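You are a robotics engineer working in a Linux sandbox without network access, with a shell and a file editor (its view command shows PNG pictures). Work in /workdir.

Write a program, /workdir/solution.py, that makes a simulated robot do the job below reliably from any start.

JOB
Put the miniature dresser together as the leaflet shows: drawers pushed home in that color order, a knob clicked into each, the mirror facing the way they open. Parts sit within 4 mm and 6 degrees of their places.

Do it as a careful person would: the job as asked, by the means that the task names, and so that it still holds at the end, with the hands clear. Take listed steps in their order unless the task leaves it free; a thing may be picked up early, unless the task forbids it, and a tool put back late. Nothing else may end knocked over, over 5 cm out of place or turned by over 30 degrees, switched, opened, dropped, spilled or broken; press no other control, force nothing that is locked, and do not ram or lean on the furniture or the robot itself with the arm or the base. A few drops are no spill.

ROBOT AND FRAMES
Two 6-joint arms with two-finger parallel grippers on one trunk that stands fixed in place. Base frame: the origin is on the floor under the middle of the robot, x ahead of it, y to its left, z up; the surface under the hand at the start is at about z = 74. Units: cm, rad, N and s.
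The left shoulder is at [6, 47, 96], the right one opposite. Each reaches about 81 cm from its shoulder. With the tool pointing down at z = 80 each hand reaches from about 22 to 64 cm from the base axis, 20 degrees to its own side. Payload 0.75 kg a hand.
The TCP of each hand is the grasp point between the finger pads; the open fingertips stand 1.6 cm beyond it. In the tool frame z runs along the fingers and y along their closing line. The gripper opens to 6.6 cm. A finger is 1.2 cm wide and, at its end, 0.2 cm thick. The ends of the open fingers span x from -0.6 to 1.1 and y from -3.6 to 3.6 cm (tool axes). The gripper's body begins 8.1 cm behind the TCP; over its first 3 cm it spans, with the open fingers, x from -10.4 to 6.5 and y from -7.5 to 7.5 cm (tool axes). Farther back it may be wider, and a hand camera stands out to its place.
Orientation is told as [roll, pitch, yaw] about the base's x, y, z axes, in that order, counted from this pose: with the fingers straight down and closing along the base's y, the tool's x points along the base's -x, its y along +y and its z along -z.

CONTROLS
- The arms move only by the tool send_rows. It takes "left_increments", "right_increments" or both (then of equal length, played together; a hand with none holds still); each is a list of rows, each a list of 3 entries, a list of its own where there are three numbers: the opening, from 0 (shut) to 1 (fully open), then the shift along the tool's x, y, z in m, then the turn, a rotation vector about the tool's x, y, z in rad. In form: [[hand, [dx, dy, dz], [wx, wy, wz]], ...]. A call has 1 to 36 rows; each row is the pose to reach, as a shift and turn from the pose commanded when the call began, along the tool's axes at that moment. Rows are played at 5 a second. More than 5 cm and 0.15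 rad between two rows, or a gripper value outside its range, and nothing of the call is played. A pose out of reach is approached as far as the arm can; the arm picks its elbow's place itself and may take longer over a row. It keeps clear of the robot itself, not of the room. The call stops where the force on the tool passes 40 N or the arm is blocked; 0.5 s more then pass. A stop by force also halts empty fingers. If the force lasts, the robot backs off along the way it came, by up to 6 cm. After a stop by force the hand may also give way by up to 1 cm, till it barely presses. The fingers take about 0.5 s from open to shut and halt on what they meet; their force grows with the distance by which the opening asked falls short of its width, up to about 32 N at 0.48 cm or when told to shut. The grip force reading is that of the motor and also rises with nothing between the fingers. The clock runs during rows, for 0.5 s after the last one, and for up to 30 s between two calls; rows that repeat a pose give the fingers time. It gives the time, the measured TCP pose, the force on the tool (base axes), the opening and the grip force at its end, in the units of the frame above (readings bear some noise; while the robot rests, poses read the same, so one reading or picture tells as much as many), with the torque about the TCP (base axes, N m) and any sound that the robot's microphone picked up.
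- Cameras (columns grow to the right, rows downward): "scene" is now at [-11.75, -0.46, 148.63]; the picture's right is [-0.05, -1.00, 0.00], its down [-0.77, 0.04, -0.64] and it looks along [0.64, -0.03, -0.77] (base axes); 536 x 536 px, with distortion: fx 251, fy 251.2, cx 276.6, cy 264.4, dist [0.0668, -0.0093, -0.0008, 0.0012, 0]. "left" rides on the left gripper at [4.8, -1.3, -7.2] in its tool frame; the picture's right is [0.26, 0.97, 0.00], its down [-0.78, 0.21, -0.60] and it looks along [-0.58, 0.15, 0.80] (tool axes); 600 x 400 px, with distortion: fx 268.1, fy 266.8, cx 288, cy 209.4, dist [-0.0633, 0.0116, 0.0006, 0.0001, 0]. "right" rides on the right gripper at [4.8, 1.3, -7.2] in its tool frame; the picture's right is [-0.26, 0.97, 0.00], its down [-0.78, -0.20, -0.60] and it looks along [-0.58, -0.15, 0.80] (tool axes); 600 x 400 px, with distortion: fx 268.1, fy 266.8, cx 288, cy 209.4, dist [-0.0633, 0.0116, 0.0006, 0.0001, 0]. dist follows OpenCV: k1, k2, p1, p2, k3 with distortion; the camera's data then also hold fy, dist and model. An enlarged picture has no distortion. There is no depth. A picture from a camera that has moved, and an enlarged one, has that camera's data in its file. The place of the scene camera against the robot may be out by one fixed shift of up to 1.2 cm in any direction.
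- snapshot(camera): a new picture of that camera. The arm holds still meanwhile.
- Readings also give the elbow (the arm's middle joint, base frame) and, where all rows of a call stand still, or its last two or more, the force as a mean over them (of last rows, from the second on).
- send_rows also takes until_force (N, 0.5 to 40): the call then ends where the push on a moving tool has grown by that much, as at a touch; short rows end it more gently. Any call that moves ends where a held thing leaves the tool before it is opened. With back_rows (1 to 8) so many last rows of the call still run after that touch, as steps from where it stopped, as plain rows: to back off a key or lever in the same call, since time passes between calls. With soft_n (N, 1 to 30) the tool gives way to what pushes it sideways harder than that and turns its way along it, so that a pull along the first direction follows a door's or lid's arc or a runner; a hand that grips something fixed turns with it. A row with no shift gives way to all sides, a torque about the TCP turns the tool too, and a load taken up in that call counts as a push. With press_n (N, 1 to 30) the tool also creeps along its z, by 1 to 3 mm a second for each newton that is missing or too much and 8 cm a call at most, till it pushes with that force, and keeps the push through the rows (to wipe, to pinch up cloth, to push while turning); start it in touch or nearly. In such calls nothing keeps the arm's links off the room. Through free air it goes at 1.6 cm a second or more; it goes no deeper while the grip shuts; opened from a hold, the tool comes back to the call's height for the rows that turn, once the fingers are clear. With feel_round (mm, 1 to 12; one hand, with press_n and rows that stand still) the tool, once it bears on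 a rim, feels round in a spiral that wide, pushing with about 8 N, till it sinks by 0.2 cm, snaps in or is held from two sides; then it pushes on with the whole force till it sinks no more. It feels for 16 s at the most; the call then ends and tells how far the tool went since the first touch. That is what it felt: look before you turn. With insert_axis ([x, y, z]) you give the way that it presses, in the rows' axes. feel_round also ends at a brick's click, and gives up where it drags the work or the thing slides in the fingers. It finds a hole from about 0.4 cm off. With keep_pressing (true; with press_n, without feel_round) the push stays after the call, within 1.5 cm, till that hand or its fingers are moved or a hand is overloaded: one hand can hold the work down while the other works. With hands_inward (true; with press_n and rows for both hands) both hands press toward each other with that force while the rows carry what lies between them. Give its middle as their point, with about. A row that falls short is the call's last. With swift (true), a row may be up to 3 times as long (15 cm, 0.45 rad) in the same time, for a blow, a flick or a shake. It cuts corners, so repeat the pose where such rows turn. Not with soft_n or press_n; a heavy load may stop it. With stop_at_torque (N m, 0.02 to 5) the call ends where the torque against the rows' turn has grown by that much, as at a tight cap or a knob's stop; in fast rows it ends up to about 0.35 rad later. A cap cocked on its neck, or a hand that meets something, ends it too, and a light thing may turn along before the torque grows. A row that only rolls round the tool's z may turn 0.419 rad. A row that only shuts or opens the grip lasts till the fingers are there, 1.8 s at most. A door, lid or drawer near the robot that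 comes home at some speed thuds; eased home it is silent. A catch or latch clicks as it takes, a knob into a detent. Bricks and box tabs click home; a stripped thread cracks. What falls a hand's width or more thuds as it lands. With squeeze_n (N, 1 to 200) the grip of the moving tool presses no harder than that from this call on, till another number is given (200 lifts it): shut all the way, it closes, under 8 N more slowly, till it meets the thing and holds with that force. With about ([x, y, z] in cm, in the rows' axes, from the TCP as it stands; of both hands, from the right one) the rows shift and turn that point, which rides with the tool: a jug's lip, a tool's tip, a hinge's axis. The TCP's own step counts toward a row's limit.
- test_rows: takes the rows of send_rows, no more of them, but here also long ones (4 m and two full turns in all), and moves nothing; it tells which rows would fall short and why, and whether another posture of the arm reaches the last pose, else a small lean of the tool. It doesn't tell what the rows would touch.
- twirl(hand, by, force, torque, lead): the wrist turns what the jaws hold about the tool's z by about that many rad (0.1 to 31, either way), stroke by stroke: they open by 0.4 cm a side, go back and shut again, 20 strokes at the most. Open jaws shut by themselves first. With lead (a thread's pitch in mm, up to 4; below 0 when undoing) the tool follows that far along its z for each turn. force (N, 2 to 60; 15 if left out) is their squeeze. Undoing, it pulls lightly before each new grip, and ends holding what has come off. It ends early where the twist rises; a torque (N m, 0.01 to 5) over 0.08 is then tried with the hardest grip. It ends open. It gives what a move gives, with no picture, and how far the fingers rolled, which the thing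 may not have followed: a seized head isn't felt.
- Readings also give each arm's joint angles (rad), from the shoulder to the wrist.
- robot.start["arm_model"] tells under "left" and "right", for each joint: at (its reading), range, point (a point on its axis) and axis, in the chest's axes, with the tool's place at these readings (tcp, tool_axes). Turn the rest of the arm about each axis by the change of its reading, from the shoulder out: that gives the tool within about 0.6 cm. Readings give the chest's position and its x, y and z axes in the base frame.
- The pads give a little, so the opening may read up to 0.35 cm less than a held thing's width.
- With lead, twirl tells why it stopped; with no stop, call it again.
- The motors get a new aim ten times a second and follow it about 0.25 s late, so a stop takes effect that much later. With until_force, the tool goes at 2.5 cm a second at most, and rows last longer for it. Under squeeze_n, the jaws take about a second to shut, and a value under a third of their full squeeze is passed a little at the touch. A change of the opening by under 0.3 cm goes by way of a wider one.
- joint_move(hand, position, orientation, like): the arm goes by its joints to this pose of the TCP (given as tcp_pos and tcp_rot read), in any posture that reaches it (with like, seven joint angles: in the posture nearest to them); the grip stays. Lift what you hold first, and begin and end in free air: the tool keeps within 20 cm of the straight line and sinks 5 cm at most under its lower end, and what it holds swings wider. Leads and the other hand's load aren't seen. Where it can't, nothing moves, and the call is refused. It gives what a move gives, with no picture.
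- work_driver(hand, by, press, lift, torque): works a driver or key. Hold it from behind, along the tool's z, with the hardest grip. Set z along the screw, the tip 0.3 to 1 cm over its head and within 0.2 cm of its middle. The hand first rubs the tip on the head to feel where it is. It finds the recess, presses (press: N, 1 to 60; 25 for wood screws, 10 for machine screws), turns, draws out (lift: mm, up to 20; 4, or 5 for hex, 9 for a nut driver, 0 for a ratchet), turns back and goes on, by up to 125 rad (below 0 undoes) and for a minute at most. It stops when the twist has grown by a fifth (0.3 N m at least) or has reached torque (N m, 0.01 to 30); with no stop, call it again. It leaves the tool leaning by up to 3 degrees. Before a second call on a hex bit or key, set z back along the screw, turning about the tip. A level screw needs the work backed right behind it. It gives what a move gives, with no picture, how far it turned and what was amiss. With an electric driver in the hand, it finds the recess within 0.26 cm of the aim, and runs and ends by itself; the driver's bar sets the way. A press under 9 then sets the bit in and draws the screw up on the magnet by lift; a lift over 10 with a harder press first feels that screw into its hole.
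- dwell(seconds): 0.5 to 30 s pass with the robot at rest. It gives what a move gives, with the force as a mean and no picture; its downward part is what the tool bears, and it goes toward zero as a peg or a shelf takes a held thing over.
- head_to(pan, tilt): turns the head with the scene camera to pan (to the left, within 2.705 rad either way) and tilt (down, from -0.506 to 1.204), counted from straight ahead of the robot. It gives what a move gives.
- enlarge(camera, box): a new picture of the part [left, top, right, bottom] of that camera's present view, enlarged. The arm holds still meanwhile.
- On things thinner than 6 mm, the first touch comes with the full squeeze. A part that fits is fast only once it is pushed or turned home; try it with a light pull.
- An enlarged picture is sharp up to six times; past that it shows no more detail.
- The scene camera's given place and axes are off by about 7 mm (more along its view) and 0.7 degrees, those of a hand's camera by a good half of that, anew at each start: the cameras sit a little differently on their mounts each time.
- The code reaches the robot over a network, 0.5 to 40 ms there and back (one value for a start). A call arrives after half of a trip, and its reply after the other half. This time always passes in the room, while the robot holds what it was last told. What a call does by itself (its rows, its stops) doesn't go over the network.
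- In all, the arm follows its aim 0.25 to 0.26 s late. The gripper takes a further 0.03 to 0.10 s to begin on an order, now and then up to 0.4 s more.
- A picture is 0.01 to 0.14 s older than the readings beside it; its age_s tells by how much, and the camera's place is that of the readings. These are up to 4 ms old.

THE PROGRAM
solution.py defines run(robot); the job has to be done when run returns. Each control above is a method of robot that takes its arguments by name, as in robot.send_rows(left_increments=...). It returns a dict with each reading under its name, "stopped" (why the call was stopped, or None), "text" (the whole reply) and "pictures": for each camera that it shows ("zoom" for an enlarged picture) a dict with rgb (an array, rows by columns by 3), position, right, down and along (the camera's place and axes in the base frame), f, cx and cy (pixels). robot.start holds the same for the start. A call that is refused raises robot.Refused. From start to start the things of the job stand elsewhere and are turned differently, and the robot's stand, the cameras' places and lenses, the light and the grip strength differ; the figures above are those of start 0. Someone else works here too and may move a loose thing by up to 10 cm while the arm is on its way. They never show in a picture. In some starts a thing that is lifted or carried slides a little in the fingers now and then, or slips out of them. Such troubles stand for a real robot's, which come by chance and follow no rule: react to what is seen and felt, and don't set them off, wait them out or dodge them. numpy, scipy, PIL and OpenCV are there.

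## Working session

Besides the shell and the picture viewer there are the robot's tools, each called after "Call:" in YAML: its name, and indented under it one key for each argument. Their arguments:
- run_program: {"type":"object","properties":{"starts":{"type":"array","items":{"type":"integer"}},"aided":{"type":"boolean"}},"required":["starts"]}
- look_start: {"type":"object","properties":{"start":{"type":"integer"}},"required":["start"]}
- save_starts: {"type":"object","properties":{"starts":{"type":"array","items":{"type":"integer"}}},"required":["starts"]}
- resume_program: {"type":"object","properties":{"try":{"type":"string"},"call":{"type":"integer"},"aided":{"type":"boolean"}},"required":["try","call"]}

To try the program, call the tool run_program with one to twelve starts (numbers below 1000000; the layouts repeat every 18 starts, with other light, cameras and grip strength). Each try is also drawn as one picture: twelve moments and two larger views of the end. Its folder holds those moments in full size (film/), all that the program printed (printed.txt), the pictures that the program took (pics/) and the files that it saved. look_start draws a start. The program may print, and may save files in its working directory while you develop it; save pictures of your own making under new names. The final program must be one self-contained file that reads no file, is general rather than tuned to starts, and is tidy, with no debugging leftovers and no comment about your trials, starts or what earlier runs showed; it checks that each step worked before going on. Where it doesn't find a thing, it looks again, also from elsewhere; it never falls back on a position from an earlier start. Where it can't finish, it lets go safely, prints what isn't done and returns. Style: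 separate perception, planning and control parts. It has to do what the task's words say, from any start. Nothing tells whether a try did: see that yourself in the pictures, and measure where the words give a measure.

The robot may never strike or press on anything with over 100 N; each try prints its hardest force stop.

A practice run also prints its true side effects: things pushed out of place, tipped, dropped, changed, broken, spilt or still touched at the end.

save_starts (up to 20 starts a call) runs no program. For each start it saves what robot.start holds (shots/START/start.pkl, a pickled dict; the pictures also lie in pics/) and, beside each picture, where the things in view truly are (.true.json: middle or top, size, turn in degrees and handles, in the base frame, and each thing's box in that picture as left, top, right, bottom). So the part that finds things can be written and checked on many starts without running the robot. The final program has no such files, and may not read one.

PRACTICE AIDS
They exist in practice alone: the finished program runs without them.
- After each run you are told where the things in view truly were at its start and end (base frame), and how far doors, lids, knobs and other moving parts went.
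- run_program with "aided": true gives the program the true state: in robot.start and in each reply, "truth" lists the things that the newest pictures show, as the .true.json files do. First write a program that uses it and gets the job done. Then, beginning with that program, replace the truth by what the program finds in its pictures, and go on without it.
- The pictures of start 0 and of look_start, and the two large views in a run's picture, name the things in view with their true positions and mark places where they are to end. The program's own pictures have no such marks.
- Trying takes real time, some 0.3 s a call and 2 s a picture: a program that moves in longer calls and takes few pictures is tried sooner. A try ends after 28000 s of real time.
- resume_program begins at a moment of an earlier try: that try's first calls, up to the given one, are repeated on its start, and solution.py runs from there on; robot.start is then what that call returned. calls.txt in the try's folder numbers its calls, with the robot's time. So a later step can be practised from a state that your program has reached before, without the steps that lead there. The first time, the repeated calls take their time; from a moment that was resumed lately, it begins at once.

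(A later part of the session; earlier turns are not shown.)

```bash
cd /workdir && ls -la . dev runs && cat dev/base0.py && cat dev/kin0.py
```

```text
.:
total 44
drwxr-xr-x  8 agent agent 4096 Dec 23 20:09 .
drwxr-xr-x 22 root  root  4096 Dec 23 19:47 ..
drwxr-xr-x  2 agent agent 4096 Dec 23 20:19 dev
drwxr-xr-x  2 agent agent 4096 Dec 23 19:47 pics
drwxr-xr-x 17 agent agent 4096 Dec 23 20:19 runs
drwxr-xr-x 20 agent agent 4096 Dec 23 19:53 shots
-rw-r--r--  1 agent agent 4369 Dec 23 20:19 solution.py
drwxr-xr-x  3 agent agent 4096 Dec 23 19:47 start0
drwxr-xr-x  2 agent agent 4096 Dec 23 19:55 v

dev:
total 40
drwxr-xr-x 2 agent agent 4096 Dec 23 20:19 .
drwxr-xr-x 8 agent agent 4096 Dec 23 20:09 ..
-rw-r--r-- 1 agent agent 2520 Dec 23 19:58 base0.py
-rw-r--r-- 1 agent agent 1225 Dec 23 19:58 e1.py
-rw-r--r-- 1 agent agent 1164 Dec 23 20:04 e2.py
-rw-r--r-- 1 agent agent 2345 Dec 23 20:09 e3.py
-rw-r--r-- 1 agent agent  627 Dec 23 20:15 e4.py
-rw-r--r-- 1 agent agent 1849 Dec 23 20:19 e5.py
-rw-r--r-- 1 agent agent  940 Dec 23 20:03 kin0.py
-rw-r--r-- 1 agent agent  646 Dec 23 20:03 mont.py

runs:
total 68
drwxr-xr-x 17 agent agent 4096 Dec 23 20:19 .
drwxr-xr-x  8 agent agent 4096 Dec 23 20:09 ..
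drwxr-xr-x  4 agent agent 4096 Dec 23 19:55 002_start1
drwxr-xr-x  4 agent agent 4096 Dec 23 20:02 003_start1
drwxr-xr-x  4 agent agent 4096 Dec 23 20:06 004_start1
drwxr-xr-x  4 agent agent 4096 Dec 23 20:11 005_start1
drwxr-xr-x  4 agent agent 4096 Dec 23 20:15 006_start0
drwxr-xr-x  4 agent agent 4096 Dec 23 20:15 006_start1
drwxr-xr-x  4 agent agent 4096 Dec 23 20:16 006_start2
drwxr-xr-x  4 agent agent 4096 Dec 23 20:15 006_start3
drwxr-xr-x  4 agent agent 4096 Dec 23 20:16 006_start4
drwxr-xr-x  4 agent agent 4096 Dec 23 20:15 006_start5
drwxr-xr-x  4 agent agent 4096 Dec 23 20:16 006_start6
drwxr-xr-x  4 agent agent 4096 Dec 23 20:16 006_start7
drwxr-xr-x  4 agent agent 4096 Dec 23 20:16 006_start8
drwxr-xr-x  4 agent agent 4096 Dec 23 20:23 007_start1
drwxr-xr-x  4 agent agent 4096 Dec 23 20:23 007_start7
import numpy as np, cv2, pickle, time
from scipy.spatial.transform import Rotation as Rot
np.set_printoptions(precision=3,suppress=True,linewidth=160)
R0=np.diag([-1.,1,-1])
def T(R=np.eye(3),p=(0,0,0)):
    M=np.eye(4); M[:3,:3]=R; M[:3,3]=p; return M
def rv(v): return Rot.from_rotvec(v).as_matrix()
def lg(R): return Rot.from_matrix(R).as_rotvec()
def tool(z,x):
    z=np.array(z,float); z/=np.linalg.norm(z); x=np.array(x,float); x-=z*(x@z); x/=np.linalg.norm(x)
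    return np.c_[x,np.cross(z,x),z]
def rpy(R): return Rot.from_matrix(R@R0.T).as_euler('xyz')
class Arm:
    def __init__(s,robot,side,log):
        s.r=robot; s.side=side; s.last=robot.start; s.cmd=s.pose(); s.open=1.0; s.log=log
    def pose(s):
        return T(Rot.from_euler('xyz',s.last[s.side+'_tcp_rot']).as_matrix()@R0,s.last[s.side+'_tcp_pos'])
    def q(s): return np.array(s.last[s.side+'_joint angles'])
    def note(s,r,tag):
        s.last=r
        s.log.append(dict(tag=tag,side=s.side,cmd=s.cmd.copy(),**{k:v for k,v in r.items() if k not in('pictures','truth')}))
    def rows(s,poses,opening=None,tag='rows',**kw):
        if opening is not None: s.open=opening
        inv=np.linalg.inv(s.cmd); rows=[]
        for P in poses:
            D=inv@P; rows.append([float(s.open),(D[:3,3]/100).tolist(),lg(D[:3,:3]).tolist()])
        r=s.r.send_rows(**{s.side+'_increments':rows},**kw)
        s.cmd=poses[-1].copy(); s.note(r,tag)
        if r['stopped']: print('STOP',r['stopped'])
        return r
    def go(s,P,step=3.,rstep=.12,hold=0,**kw):
        A=s.cmd; w=lg(P[:3,:3]@A[:3,:3].T); d=P[:3,3]-A[:3,3]
        n=max(1,int(np.ceil(max(np.linalg.norm(d)/step,np.linalg.norm(w)/rstep))))
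        ps=[T(rv(w*k/n)@A[:3,:3],A[:3,3]+d*k/n) for k in range(1,n+1)]+[P]*hold
        for i in range(0,len(ps),36): r=s.rows(ps[i:i+36],**kw)
        return r
    def jm(s,P,like=None):
        kw={} if like is None else dict(like=list(like))
        r=s.r.joint_move(hand=s.side,position=P[:3,3].tolist(),orientation=rpy(P[:3,:3]).tolist(),**kw)
        s.cmd=P.copy(); s.note(r,'jm'); return r
def proj(p,P):
    d=np.array(P)-p['position']; z=d@p['along']
    x,y=(d@p['right'])/z,(d@p['down'])/z
    k=p.get('dist',[0]*5); r2=x*x+y*y; g=1+k[0]*r2+k[1]*r2*r2
    return p['cx']+p['f']*x*g, p['cy']+p['f']*y*g
def zoom(robot,cam,p,P,h):
    u,v=proj(p,P); H,W=p['rgb'].shape[:2]; w=h*W/H
    u=np.clip(u,w,W-w); v=np.clip(v,h,H-h)
    r=robot.enlarge(camera=cam,box=[int(u-w),int(v-h),int(u+w),int(v+h)])
    return r['pictures']['zoom']
import numpy as np,pickle
from scipy.spatial.transform import Rotation as Rot
exec(open('/workdir/dev/base0.py').read())
def mk(st,side):
    m=st['arm_model'][side]; idx=[0,1,3,4,5,6]
    at=np.array(m['at'])[idx]; pt=np.array(m['point'])[idx]; ax=np.array(m['axis'])[idx]; ax/=np.linalg.norm(ax,axis=1)[:,None]
    C=T(np.array(st['chest axes']).T,st['chest position'])
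    M=T(Rot.from_matrix(np.array(m['tool_axes']).T).as_matrix(),m['tcp'])
    def fk(q):
        A=C.copy(); J=[]
        for i in range(6):
            J.append((A[:3,:3]@ax[i],A[:3,:3]@pt[i]+A[:3,3]))
            R=rv(ax[i]*(q[i]-at[i])); A=A@T(R,pt[i]-R@pt[i])
        A=A@M
        return A,np.array([np.r_[np.cross(a,A[:3,3]-p),a] for a,p in J]).T
    def ik(P,q):
        q=np.array(q,float)
        for _ in range(20):
            A,J=fk(q); e=np.r_[P[:3,3]-A[:3,3],lg(P[:3,:3]@A[:3,:3].T)]
            q+=np.linalg.solve(J,e)
        return q
    return fk,ik
```

```bash
cd /workdir && cat dev/e5.py && cat dev/mont.py && cat runs/007_start1/printed.txt | head -50
```

```text
def run(robot):
    log=[]; R=Arm(robot,'right',log); L=Arm(robot,'left',log); shots=[]
    def keep(tag,pic,A): shots.append(dict(tag=tag,pic=pic,side=A.side,pose=A.pose(),q=A.q(),cmd=A.cmd.copy(),w=A.last[A.side+'_gripper_width']))
    L.go(T(R0,[26,40,110]),step=4); R.go(T(R0,[26,-20,112]),step=4)
    robot.head_to(pan=0.0,tilt=0.9)
    p=robot.snapshot(camera='scene')['pictures']['scene']
    a=p['along']; rt=p['right']; dn=p['down']; c=p['position']+a*45+rt*10
    # gripper portraits
    for tag,z,x,op in (('back',-rt,-dn,1),('side',-rt,a,1),('side0',-rt,a,0),('side2',-rt,-a,0.3)):
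        try: R.jm(T(tool(z,x),c-rt*8))
        except Exception as e: print(tag,e); continue
        R.rows([R.cmd]*3,opening=op)
        keep(tag,zoom(robot,'scene',p,c+rt*1,85),R)
        keep(tag+'z',zoom(robot,'scene',p,c-rt*4.5,45),R)
        keep(tag+'h',robot.snapshot(camera='right')['pictures']['right'],R)
    R.rows([R.cmd]*3,opening=1)
    # hand views of the parts from many postures
    rng=np.random.default_rng(0)
    for A,O,ys,tgt in ((R,L,-1,np.array([45,-15,82.])),(L,R,1,np.array([45,12,82.]))):
        A.jm(T(R0,[30,20*ys,108]))
        n=0
        while n<14:
            pos=np.array([rng.uniform(24,42),ys*rng.uniform(3,34),rng.uniform(98,106)])
            d=tgt-pos; d/=np.linalg.norm(d); d=d+rng.normal(size=3)*.15; d/=np.linalg.norm(d)
            x=rng.normal(size=3); x-=d*(x@d); x/=np.linalg.norm(x)
            z=d*np.cos(.35)+x*np.sin(.35)
            if z[2]>-.55: continue
            try: A.jm(T(tool(z,x),pos))
            except Exception as e: continue
            n+=1
            robot.dwell(seconds=.5); A.last=robot.dwell(seconds=.5)
            keep('view',robot.snapshot(camera=A.side)['pictures'][A.side],A)
        A.jm(T(R0,[26,40*ys,110]))
    pickle.dump(dict(shots=shots,log=log),open('log.pkl','wb'))
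import sys,cv2,numpy as np,glob
# usage: mont.py out cols scale files...
out,cols,sc=sys.argv[1],int(sys.argv[2]),float(sys.argv[3])
ims=[]
for f in sys.argv[4:]:
    im=cv2.imread(f); im=cv2.resize(im,None,fx=sc,fy=sc,interpolation=cv2.INTER_CUBIC if sc>1 else cv2.INTER_AREA)
    cv2.putText(im,f.split('/')[-1][:-4],(3,14),0,0.5,(0,255,255),1); ims.append(im)
H=max(i.shape[0] for i in ims); W=max(i.shape[1] for i in ims)
ims=[cv2.copyMakeBorder(i,0,H-i.shape[0],0,W-i.shape[1],0) for i in ims]
while len(ims)%cols: ims.append(np.zeros((H,W,3),np.uint8))
cv2.imwrite(out,np.vstack([np.hstack(ims[i:i+cols]) for i in range(0,len(ims),cols)]))
```

```bash
cd /workdir && ls runs/007_start1/pics | grep png | tr '\n' ' '; python dev/mont.py v/a.png 3 0.9 $(ls runs/007_start1/pics/*.png | sed -n 5,16p)
```

```text
000_left.png 000_right.png 000_scene.png 004_scene.png 007_zoom.png 008_zoom.png 009_right.png 013_zoom.png 014_zoom.png 015_right.png 018_zoom.png 019_zoom.png 020_right.png 024_zoom.png 025_zoom.png 026_right.png 034_right.png 038_right.png 043_right.png 048_right.png 053_right.png 057_right.png 062_right.png 067_right.png 072_right.png 077_right.png 082_right.png 087_right.png 092_right.png 096_right.png 104_left.png 109_left.png 113_left.png 118_left.png 123_left.png 127_left.png 132_left.png 136_left.png 141_left.png 146_left.png 150_left.png 155_left.png 159_left.png 164_left.png 
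```

View /workdir/v/a.png

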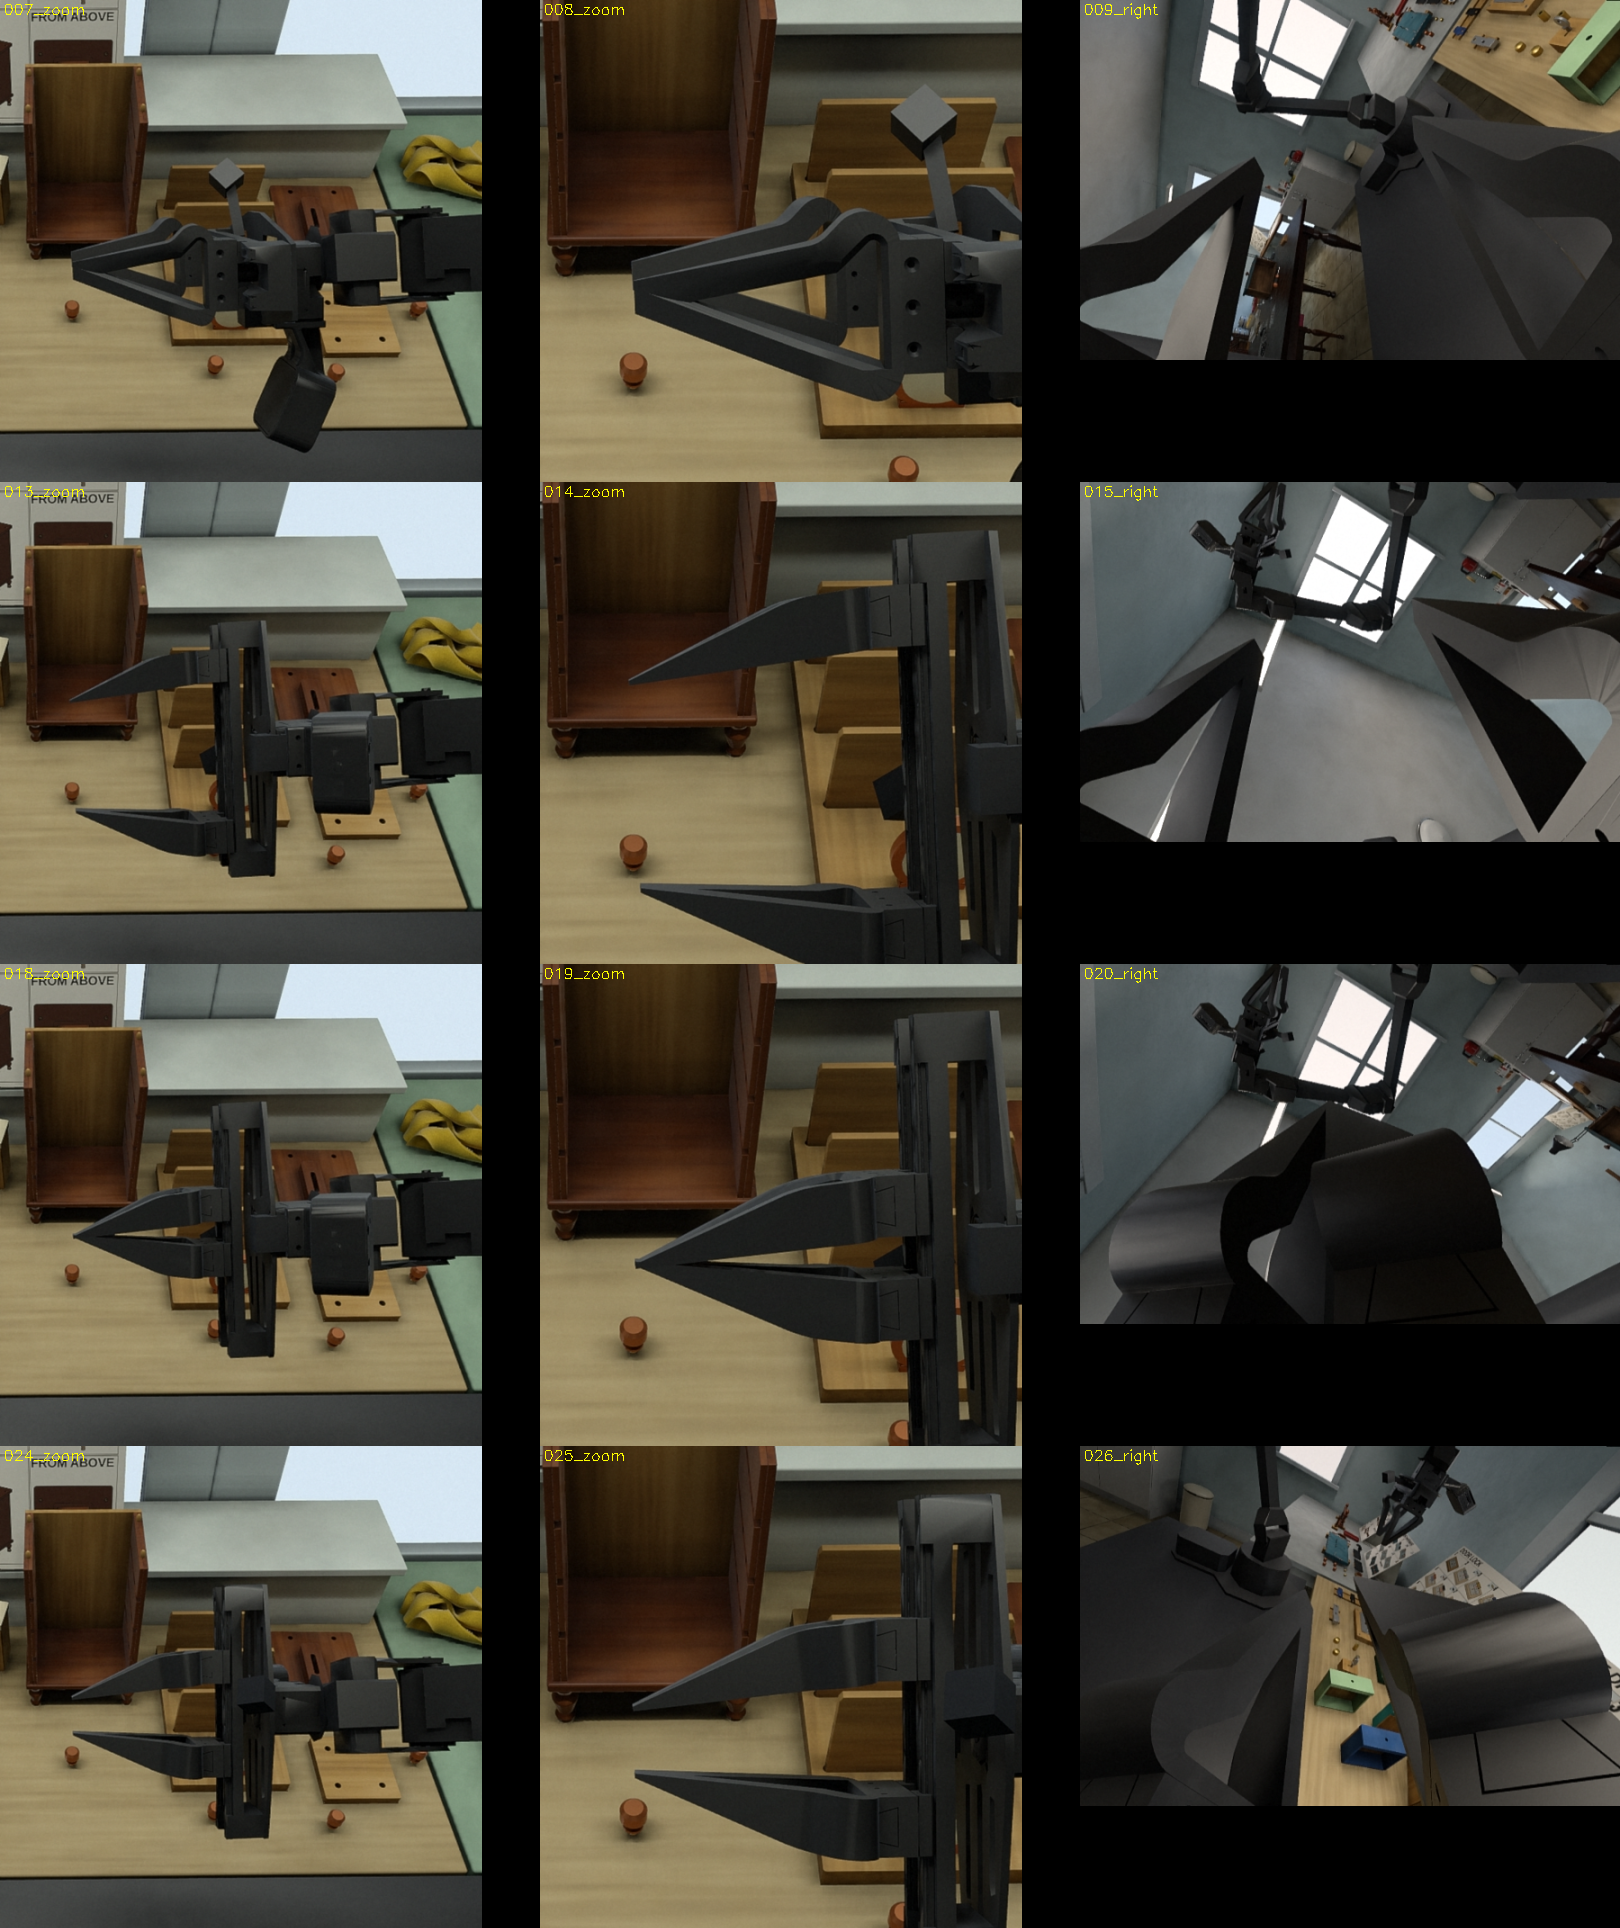

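View /workdir/start0/pics/000_scene.png

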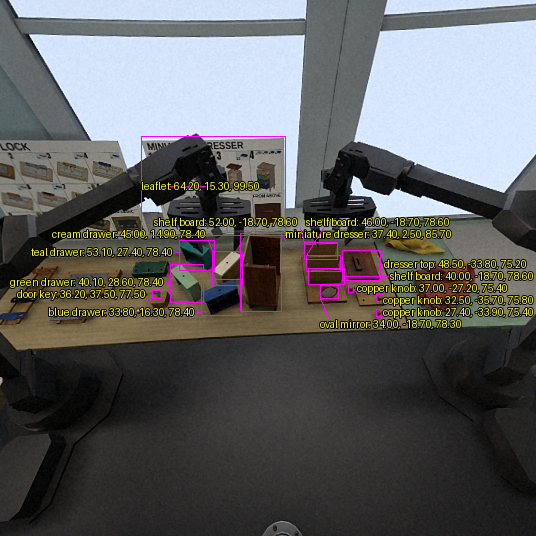

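```bash
cd /workdir && ls runs/002_start1/pics runs/003_start1/pics runs/005_start1/pics | grep -v json | tr '\n' ' '; python dev/mont.py v/a.png 3 1.0 $(ls runs/002_start1/pics/*zoom.png | sed -n 1,9p)
```

```text
runs/002_start1/pics: 000_left.png 000_right.png 000_scene.png 003_scene.png 004_zoom.png 005_zoom.png 006_zoom.png 007_zoom.png 008_zoom.png 009_zoom.png 010_zoom.png 011_zoom.png 012_zoom.png  runs/003_start1/pics: 000_left.png 000_right.png 000_scene.png 007_scene.png 008_right.png 009_zoom.png 010_zoom.png 011_zoom.png 012_zoom.png  runs/005_start1/pics: 000_left.png 000_right.png 000_scene.png 007_right.png 008_zoom.png 009_zoom.png 012_right.png 013_zoom.png 014_zoom.png 017_right.png 018_zoom.png 021_left.png 022_zoom.png 027_right.png 030_right.png 034_right.png 035_zoom.png 046_right.png 049_right.png 053_right.png 054_zoom.png 057_left.png 058_zoom.png 059_zoom.png 
```

View /workdir/v/a.png

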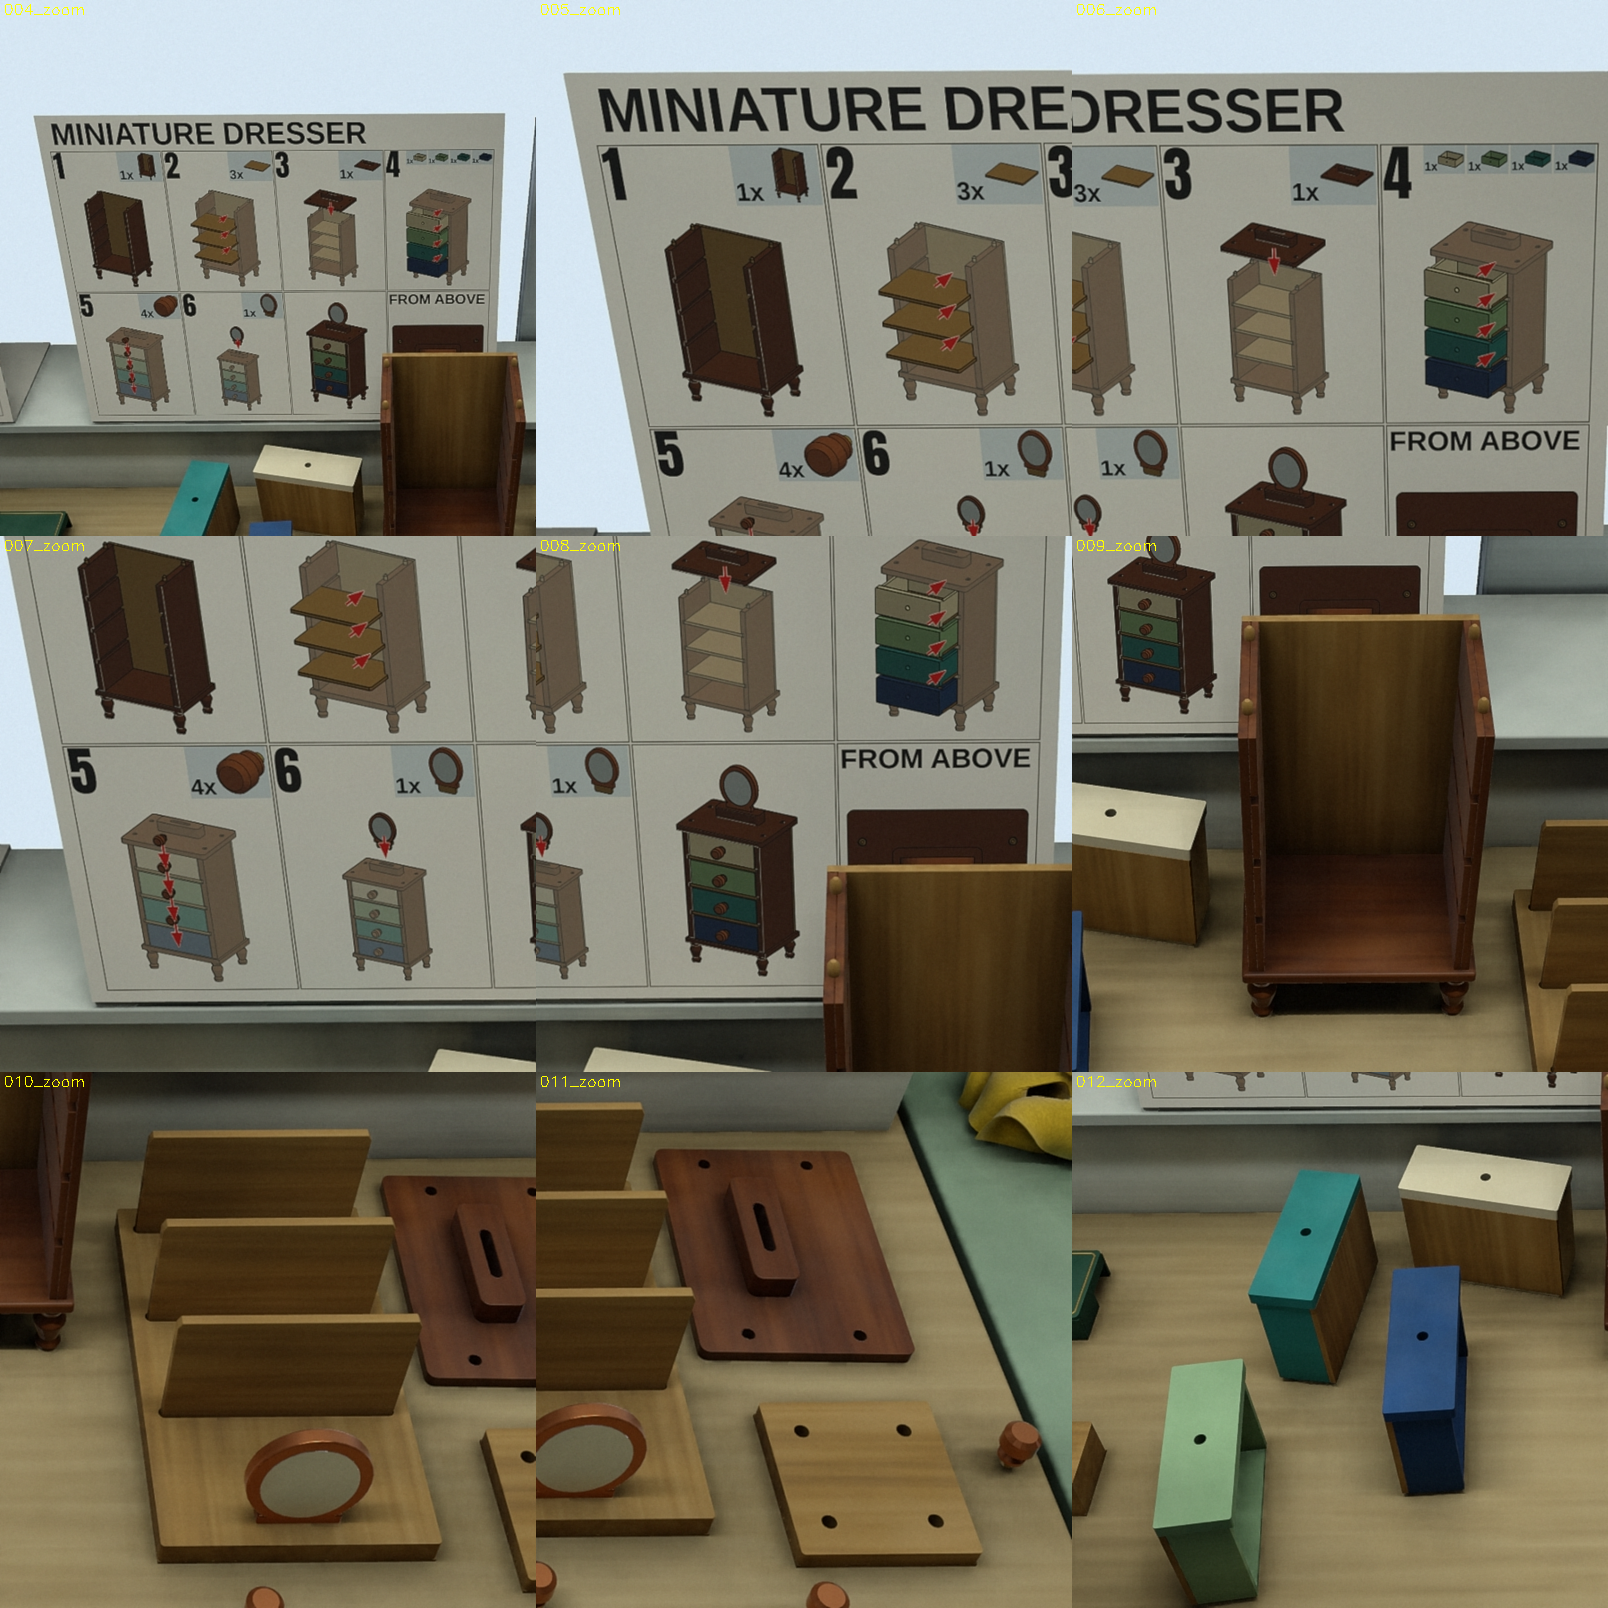

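```bash
cd /workdir && python dev/mont.py v/a.png 3 1.0 runs/003_start1/pics/0{09,10,11,12}_zoom.png runs/005_start1/pics/0{08,09,13,14,18,22,35,54}_zoom.png; cat shots/1/pics/000_scene.true.json | head -c 1500
```

```text
{"time_s": 0.0, "things": [{"name": "miniature dresser", "centre": [49.8, -2.2, 85.7], "size": [13.4, 10.2, 23.4], "yaw": -90.0, "tilt": 0, "foot_top_z": [74.0, 97.3], "box": [242, 189, 287, 261]}, {"name": "shelf board", "centre": [40.0, -18.7, 78.6], "size": [11.5, 8.9, 0.5], "yaw": -90.0, "tilt": 90, "foot_top_z": [74.2, 83.1], "box": [300, 249, 337, 267]}, {"name": "shelf board", "centre": [46.0, -18.7, 78.6], "size": [11.5, 8.9, 0.5], "yaw": -90.0, "tilt": 90, "foot_top_z": [74.2, 83.1], "box": [297, 234, 333, 253]}, {"name": "shelf board", "centre": [52.0, -18.7, 78.6], "size": [11.5, 8.9, 0.5], "yaw": -90.0, "tilt": 90, "foot_top_z": [74.2, 83.1], "box": [295, 222, 329, 240]}, {"name": "dresser top", "centre": [49.4, -32.7, 75.2], "size": [14.0, 10.9, 2.4], "yaw": -2.0, "tilt": 0, "foot_top_z": [74.0, 76.4], "box": [331, 227, 369, 260]}, {"name": "oval mirror", "centre": [34.0, -18.7, 78.3], "size": [5.8, 0.8, 8.1], "yaw": -90.0, "tilt": 0, "foot_top_z": [74.3, 82.4], "box": [313, 266, 331, 281]}, {"name": "blue drawer", "centre": [40.3, 14.9, 78.4], "size": [10.6, 4.0, 8.9], "yaw": -176.0, "tilt": 0, "foot_top_z": [74.0, 82.9], "box": [207, 245, 224, 288]}, {"name": "teal drawer", "centre": [48.6, 23.1, 78.4], "size": [10.6, 4.0, 8.9], "yaw": -8.0, "tilt": 0, "foot_top_z": [74.0, 82.9], "box": [179, 229, 203, 269]}, {"name": "green drawer", "centre": [33.3, 26.4, 78.4], "size": [10.6, 4.0, 8.9], "yaw": -172.0, "tilt": 0, "foot_top_z": [74.0, 82.9], "box": [164, 265, 1
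```

View /workdir/v/a.png

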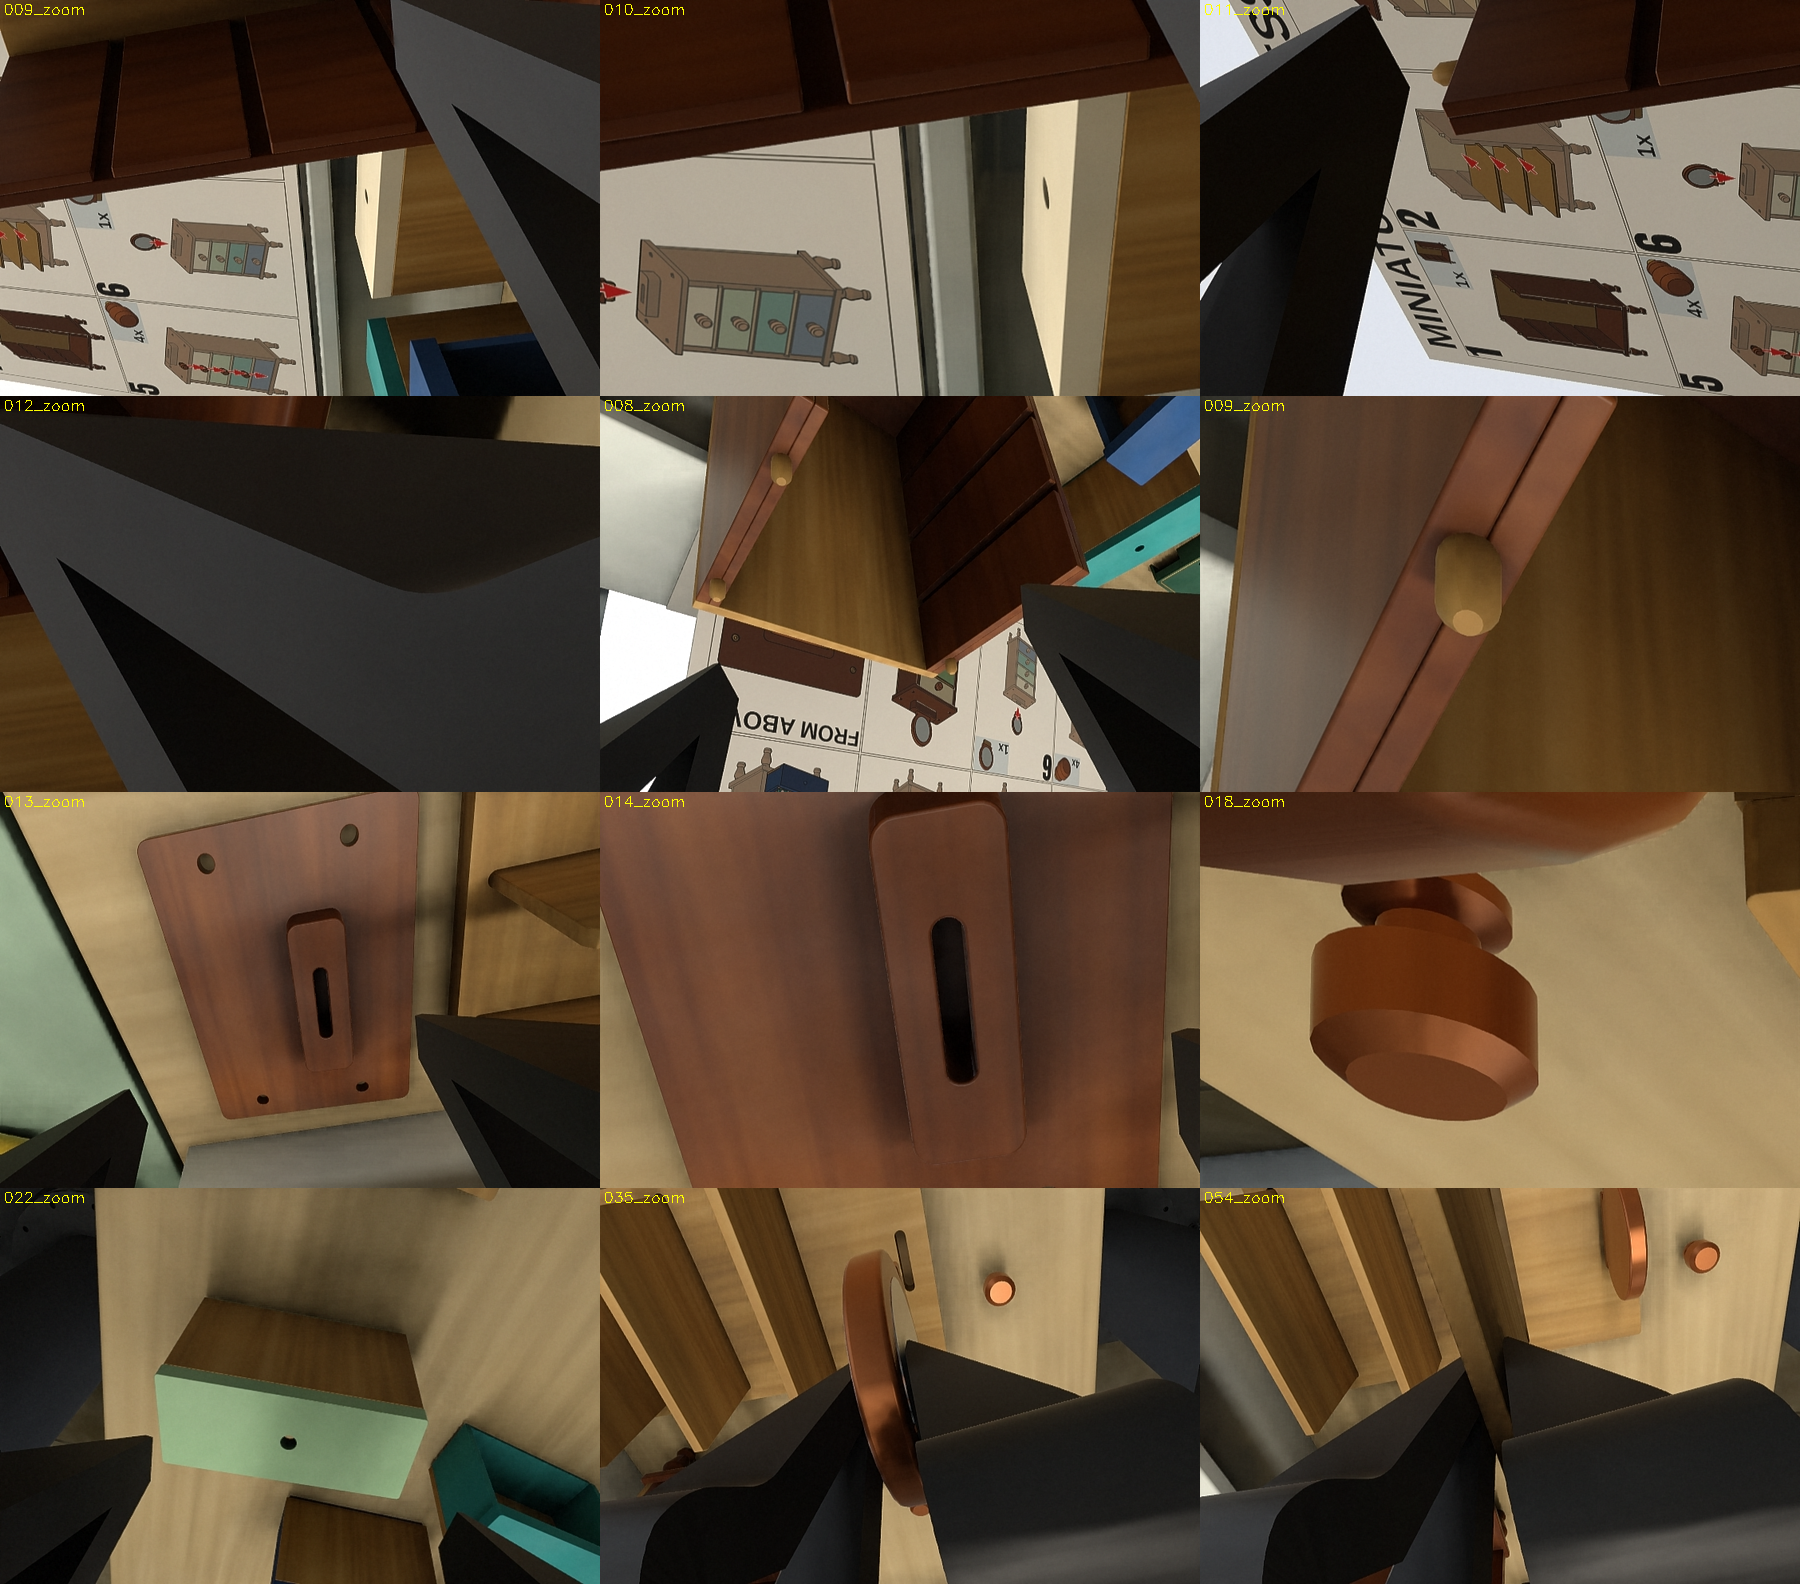

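```bash
cd /workdir && cat > dev/t1.py <<'E'
import pickle,numpy as np
exec(open('dev/base0.py').read())
for s in (1,7):
    st=pickle.load(open(f'shots/{s}/start.pkl','rb'))
    print(s,st['chest position'],st['chest axes'])
    for side in ('left','right'):
        m=st['arm_model'][side]
        if s==1 or side=='left':
            for k in m: print(side,k,np.array(m[k]).round(3).tolist())
print([k for k in st.keys()])
print({k:(v if k!='rgb' else v.shape) for k,v in st['pictures']['right'].items()})
d=pickle.load(open('runs/007_start1/log.pkl','rb'))
print(d['log'][-1]['text'])
print({k:(v if k!='rgb' else v.shape) for k,v in d['shots'][0]['pic'].items()})
E
python dev/t1.py; python - <<'E'
import json
for t in json.load(open('/workdir/shots/1/pics/000_scene.true.json'))['things']: print(t['name'],t['centre'],t['yaw'],t['tilt'])
E
```

```text
1 [-0.01, 0.01, 95.99] [[1.0, 0.0, 0.0], [0.0, 1.0, 0.0], [0.0, 0.0, 1.0]]
left at [1.054, 0.269, 0.0, 1.24, 0.001, 1.655, 1.049]
left range [[-3.054, 3.054], [-1.815, 1.222], [0.0, 0.0], [0.035, 3.107], [-3.054, 3.054], [-1.833, 2.199], [-3.054, 3.054]]
left point [[6.0, 47.0, -4.8], [6.0, 47.0, 0.0], [6.0, 47.0, 0.0], [12.77, 35.08, 27.34], [22.64, 17.73, 28.58], [27.57, 9.05, 29.2], [27.45, 9.25, 18.73]]
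left axis [[0.0, 0.0, -1.0], [0.869, 0.494, 0.0], [0.0, 0.0, 0.0], [0.869, 0.494, 0.0], [-0.493, 0.868, -0.062], [0.869, 0.494, -0.0], [0.011, -0.019, 1.0]]
miniature dresser [49.8, -2.2, 85.7] -90.0 0
shelf board [40.0, -18.7, 78.6] -90.0 90
shelf board [46.0, -18.7, 78.6] -90.0 90
shelf board [52.0, -18.7, 78.6] -90.0 90
dresser top [49.4, -32.7, 75.2] -2.0 0
oval mirror [34.0, -18.7, 78.3] -90.0 0
blue drawer [40.3, 14.9, 78.4] -176.0 0
teal drawer [48.6, 23.1, 78.4] -8.0 0
green drawer [33.3, 26.4, 78.4] -172.0 0
cream drawer [53.3, 12.2, 78.4] -102.0 0
copper knob [27.9, -29.1, 75.4] 157.0 0
copper knob [36.3, -40.7, 75.4] -108.0 0
copper knob [36.4, -0.9, 75.4] -36.0 0
copper knob [29.0, -16.3, 75.4] 127.0 0
leaflet [64.1, 13.8, 99.5] -90.0 0
door key [36.3, 37.5, 77.5] -90.0 0Traceback (most recent call last):
  File "/workdir/dev/t1.py", line 9, in <module>
    for k in m: print(side,k,np.array(m[k]).round(3).tolist())
                             ~~~~~~~~~~~~~~~~~~~~^^^
numpy._core._exceptions._UFuncOutputCastingError: Cannot cast ufunc 'multiply' output from dtype('float64') to dtype('bool') with casting rule 'same_kind'
```

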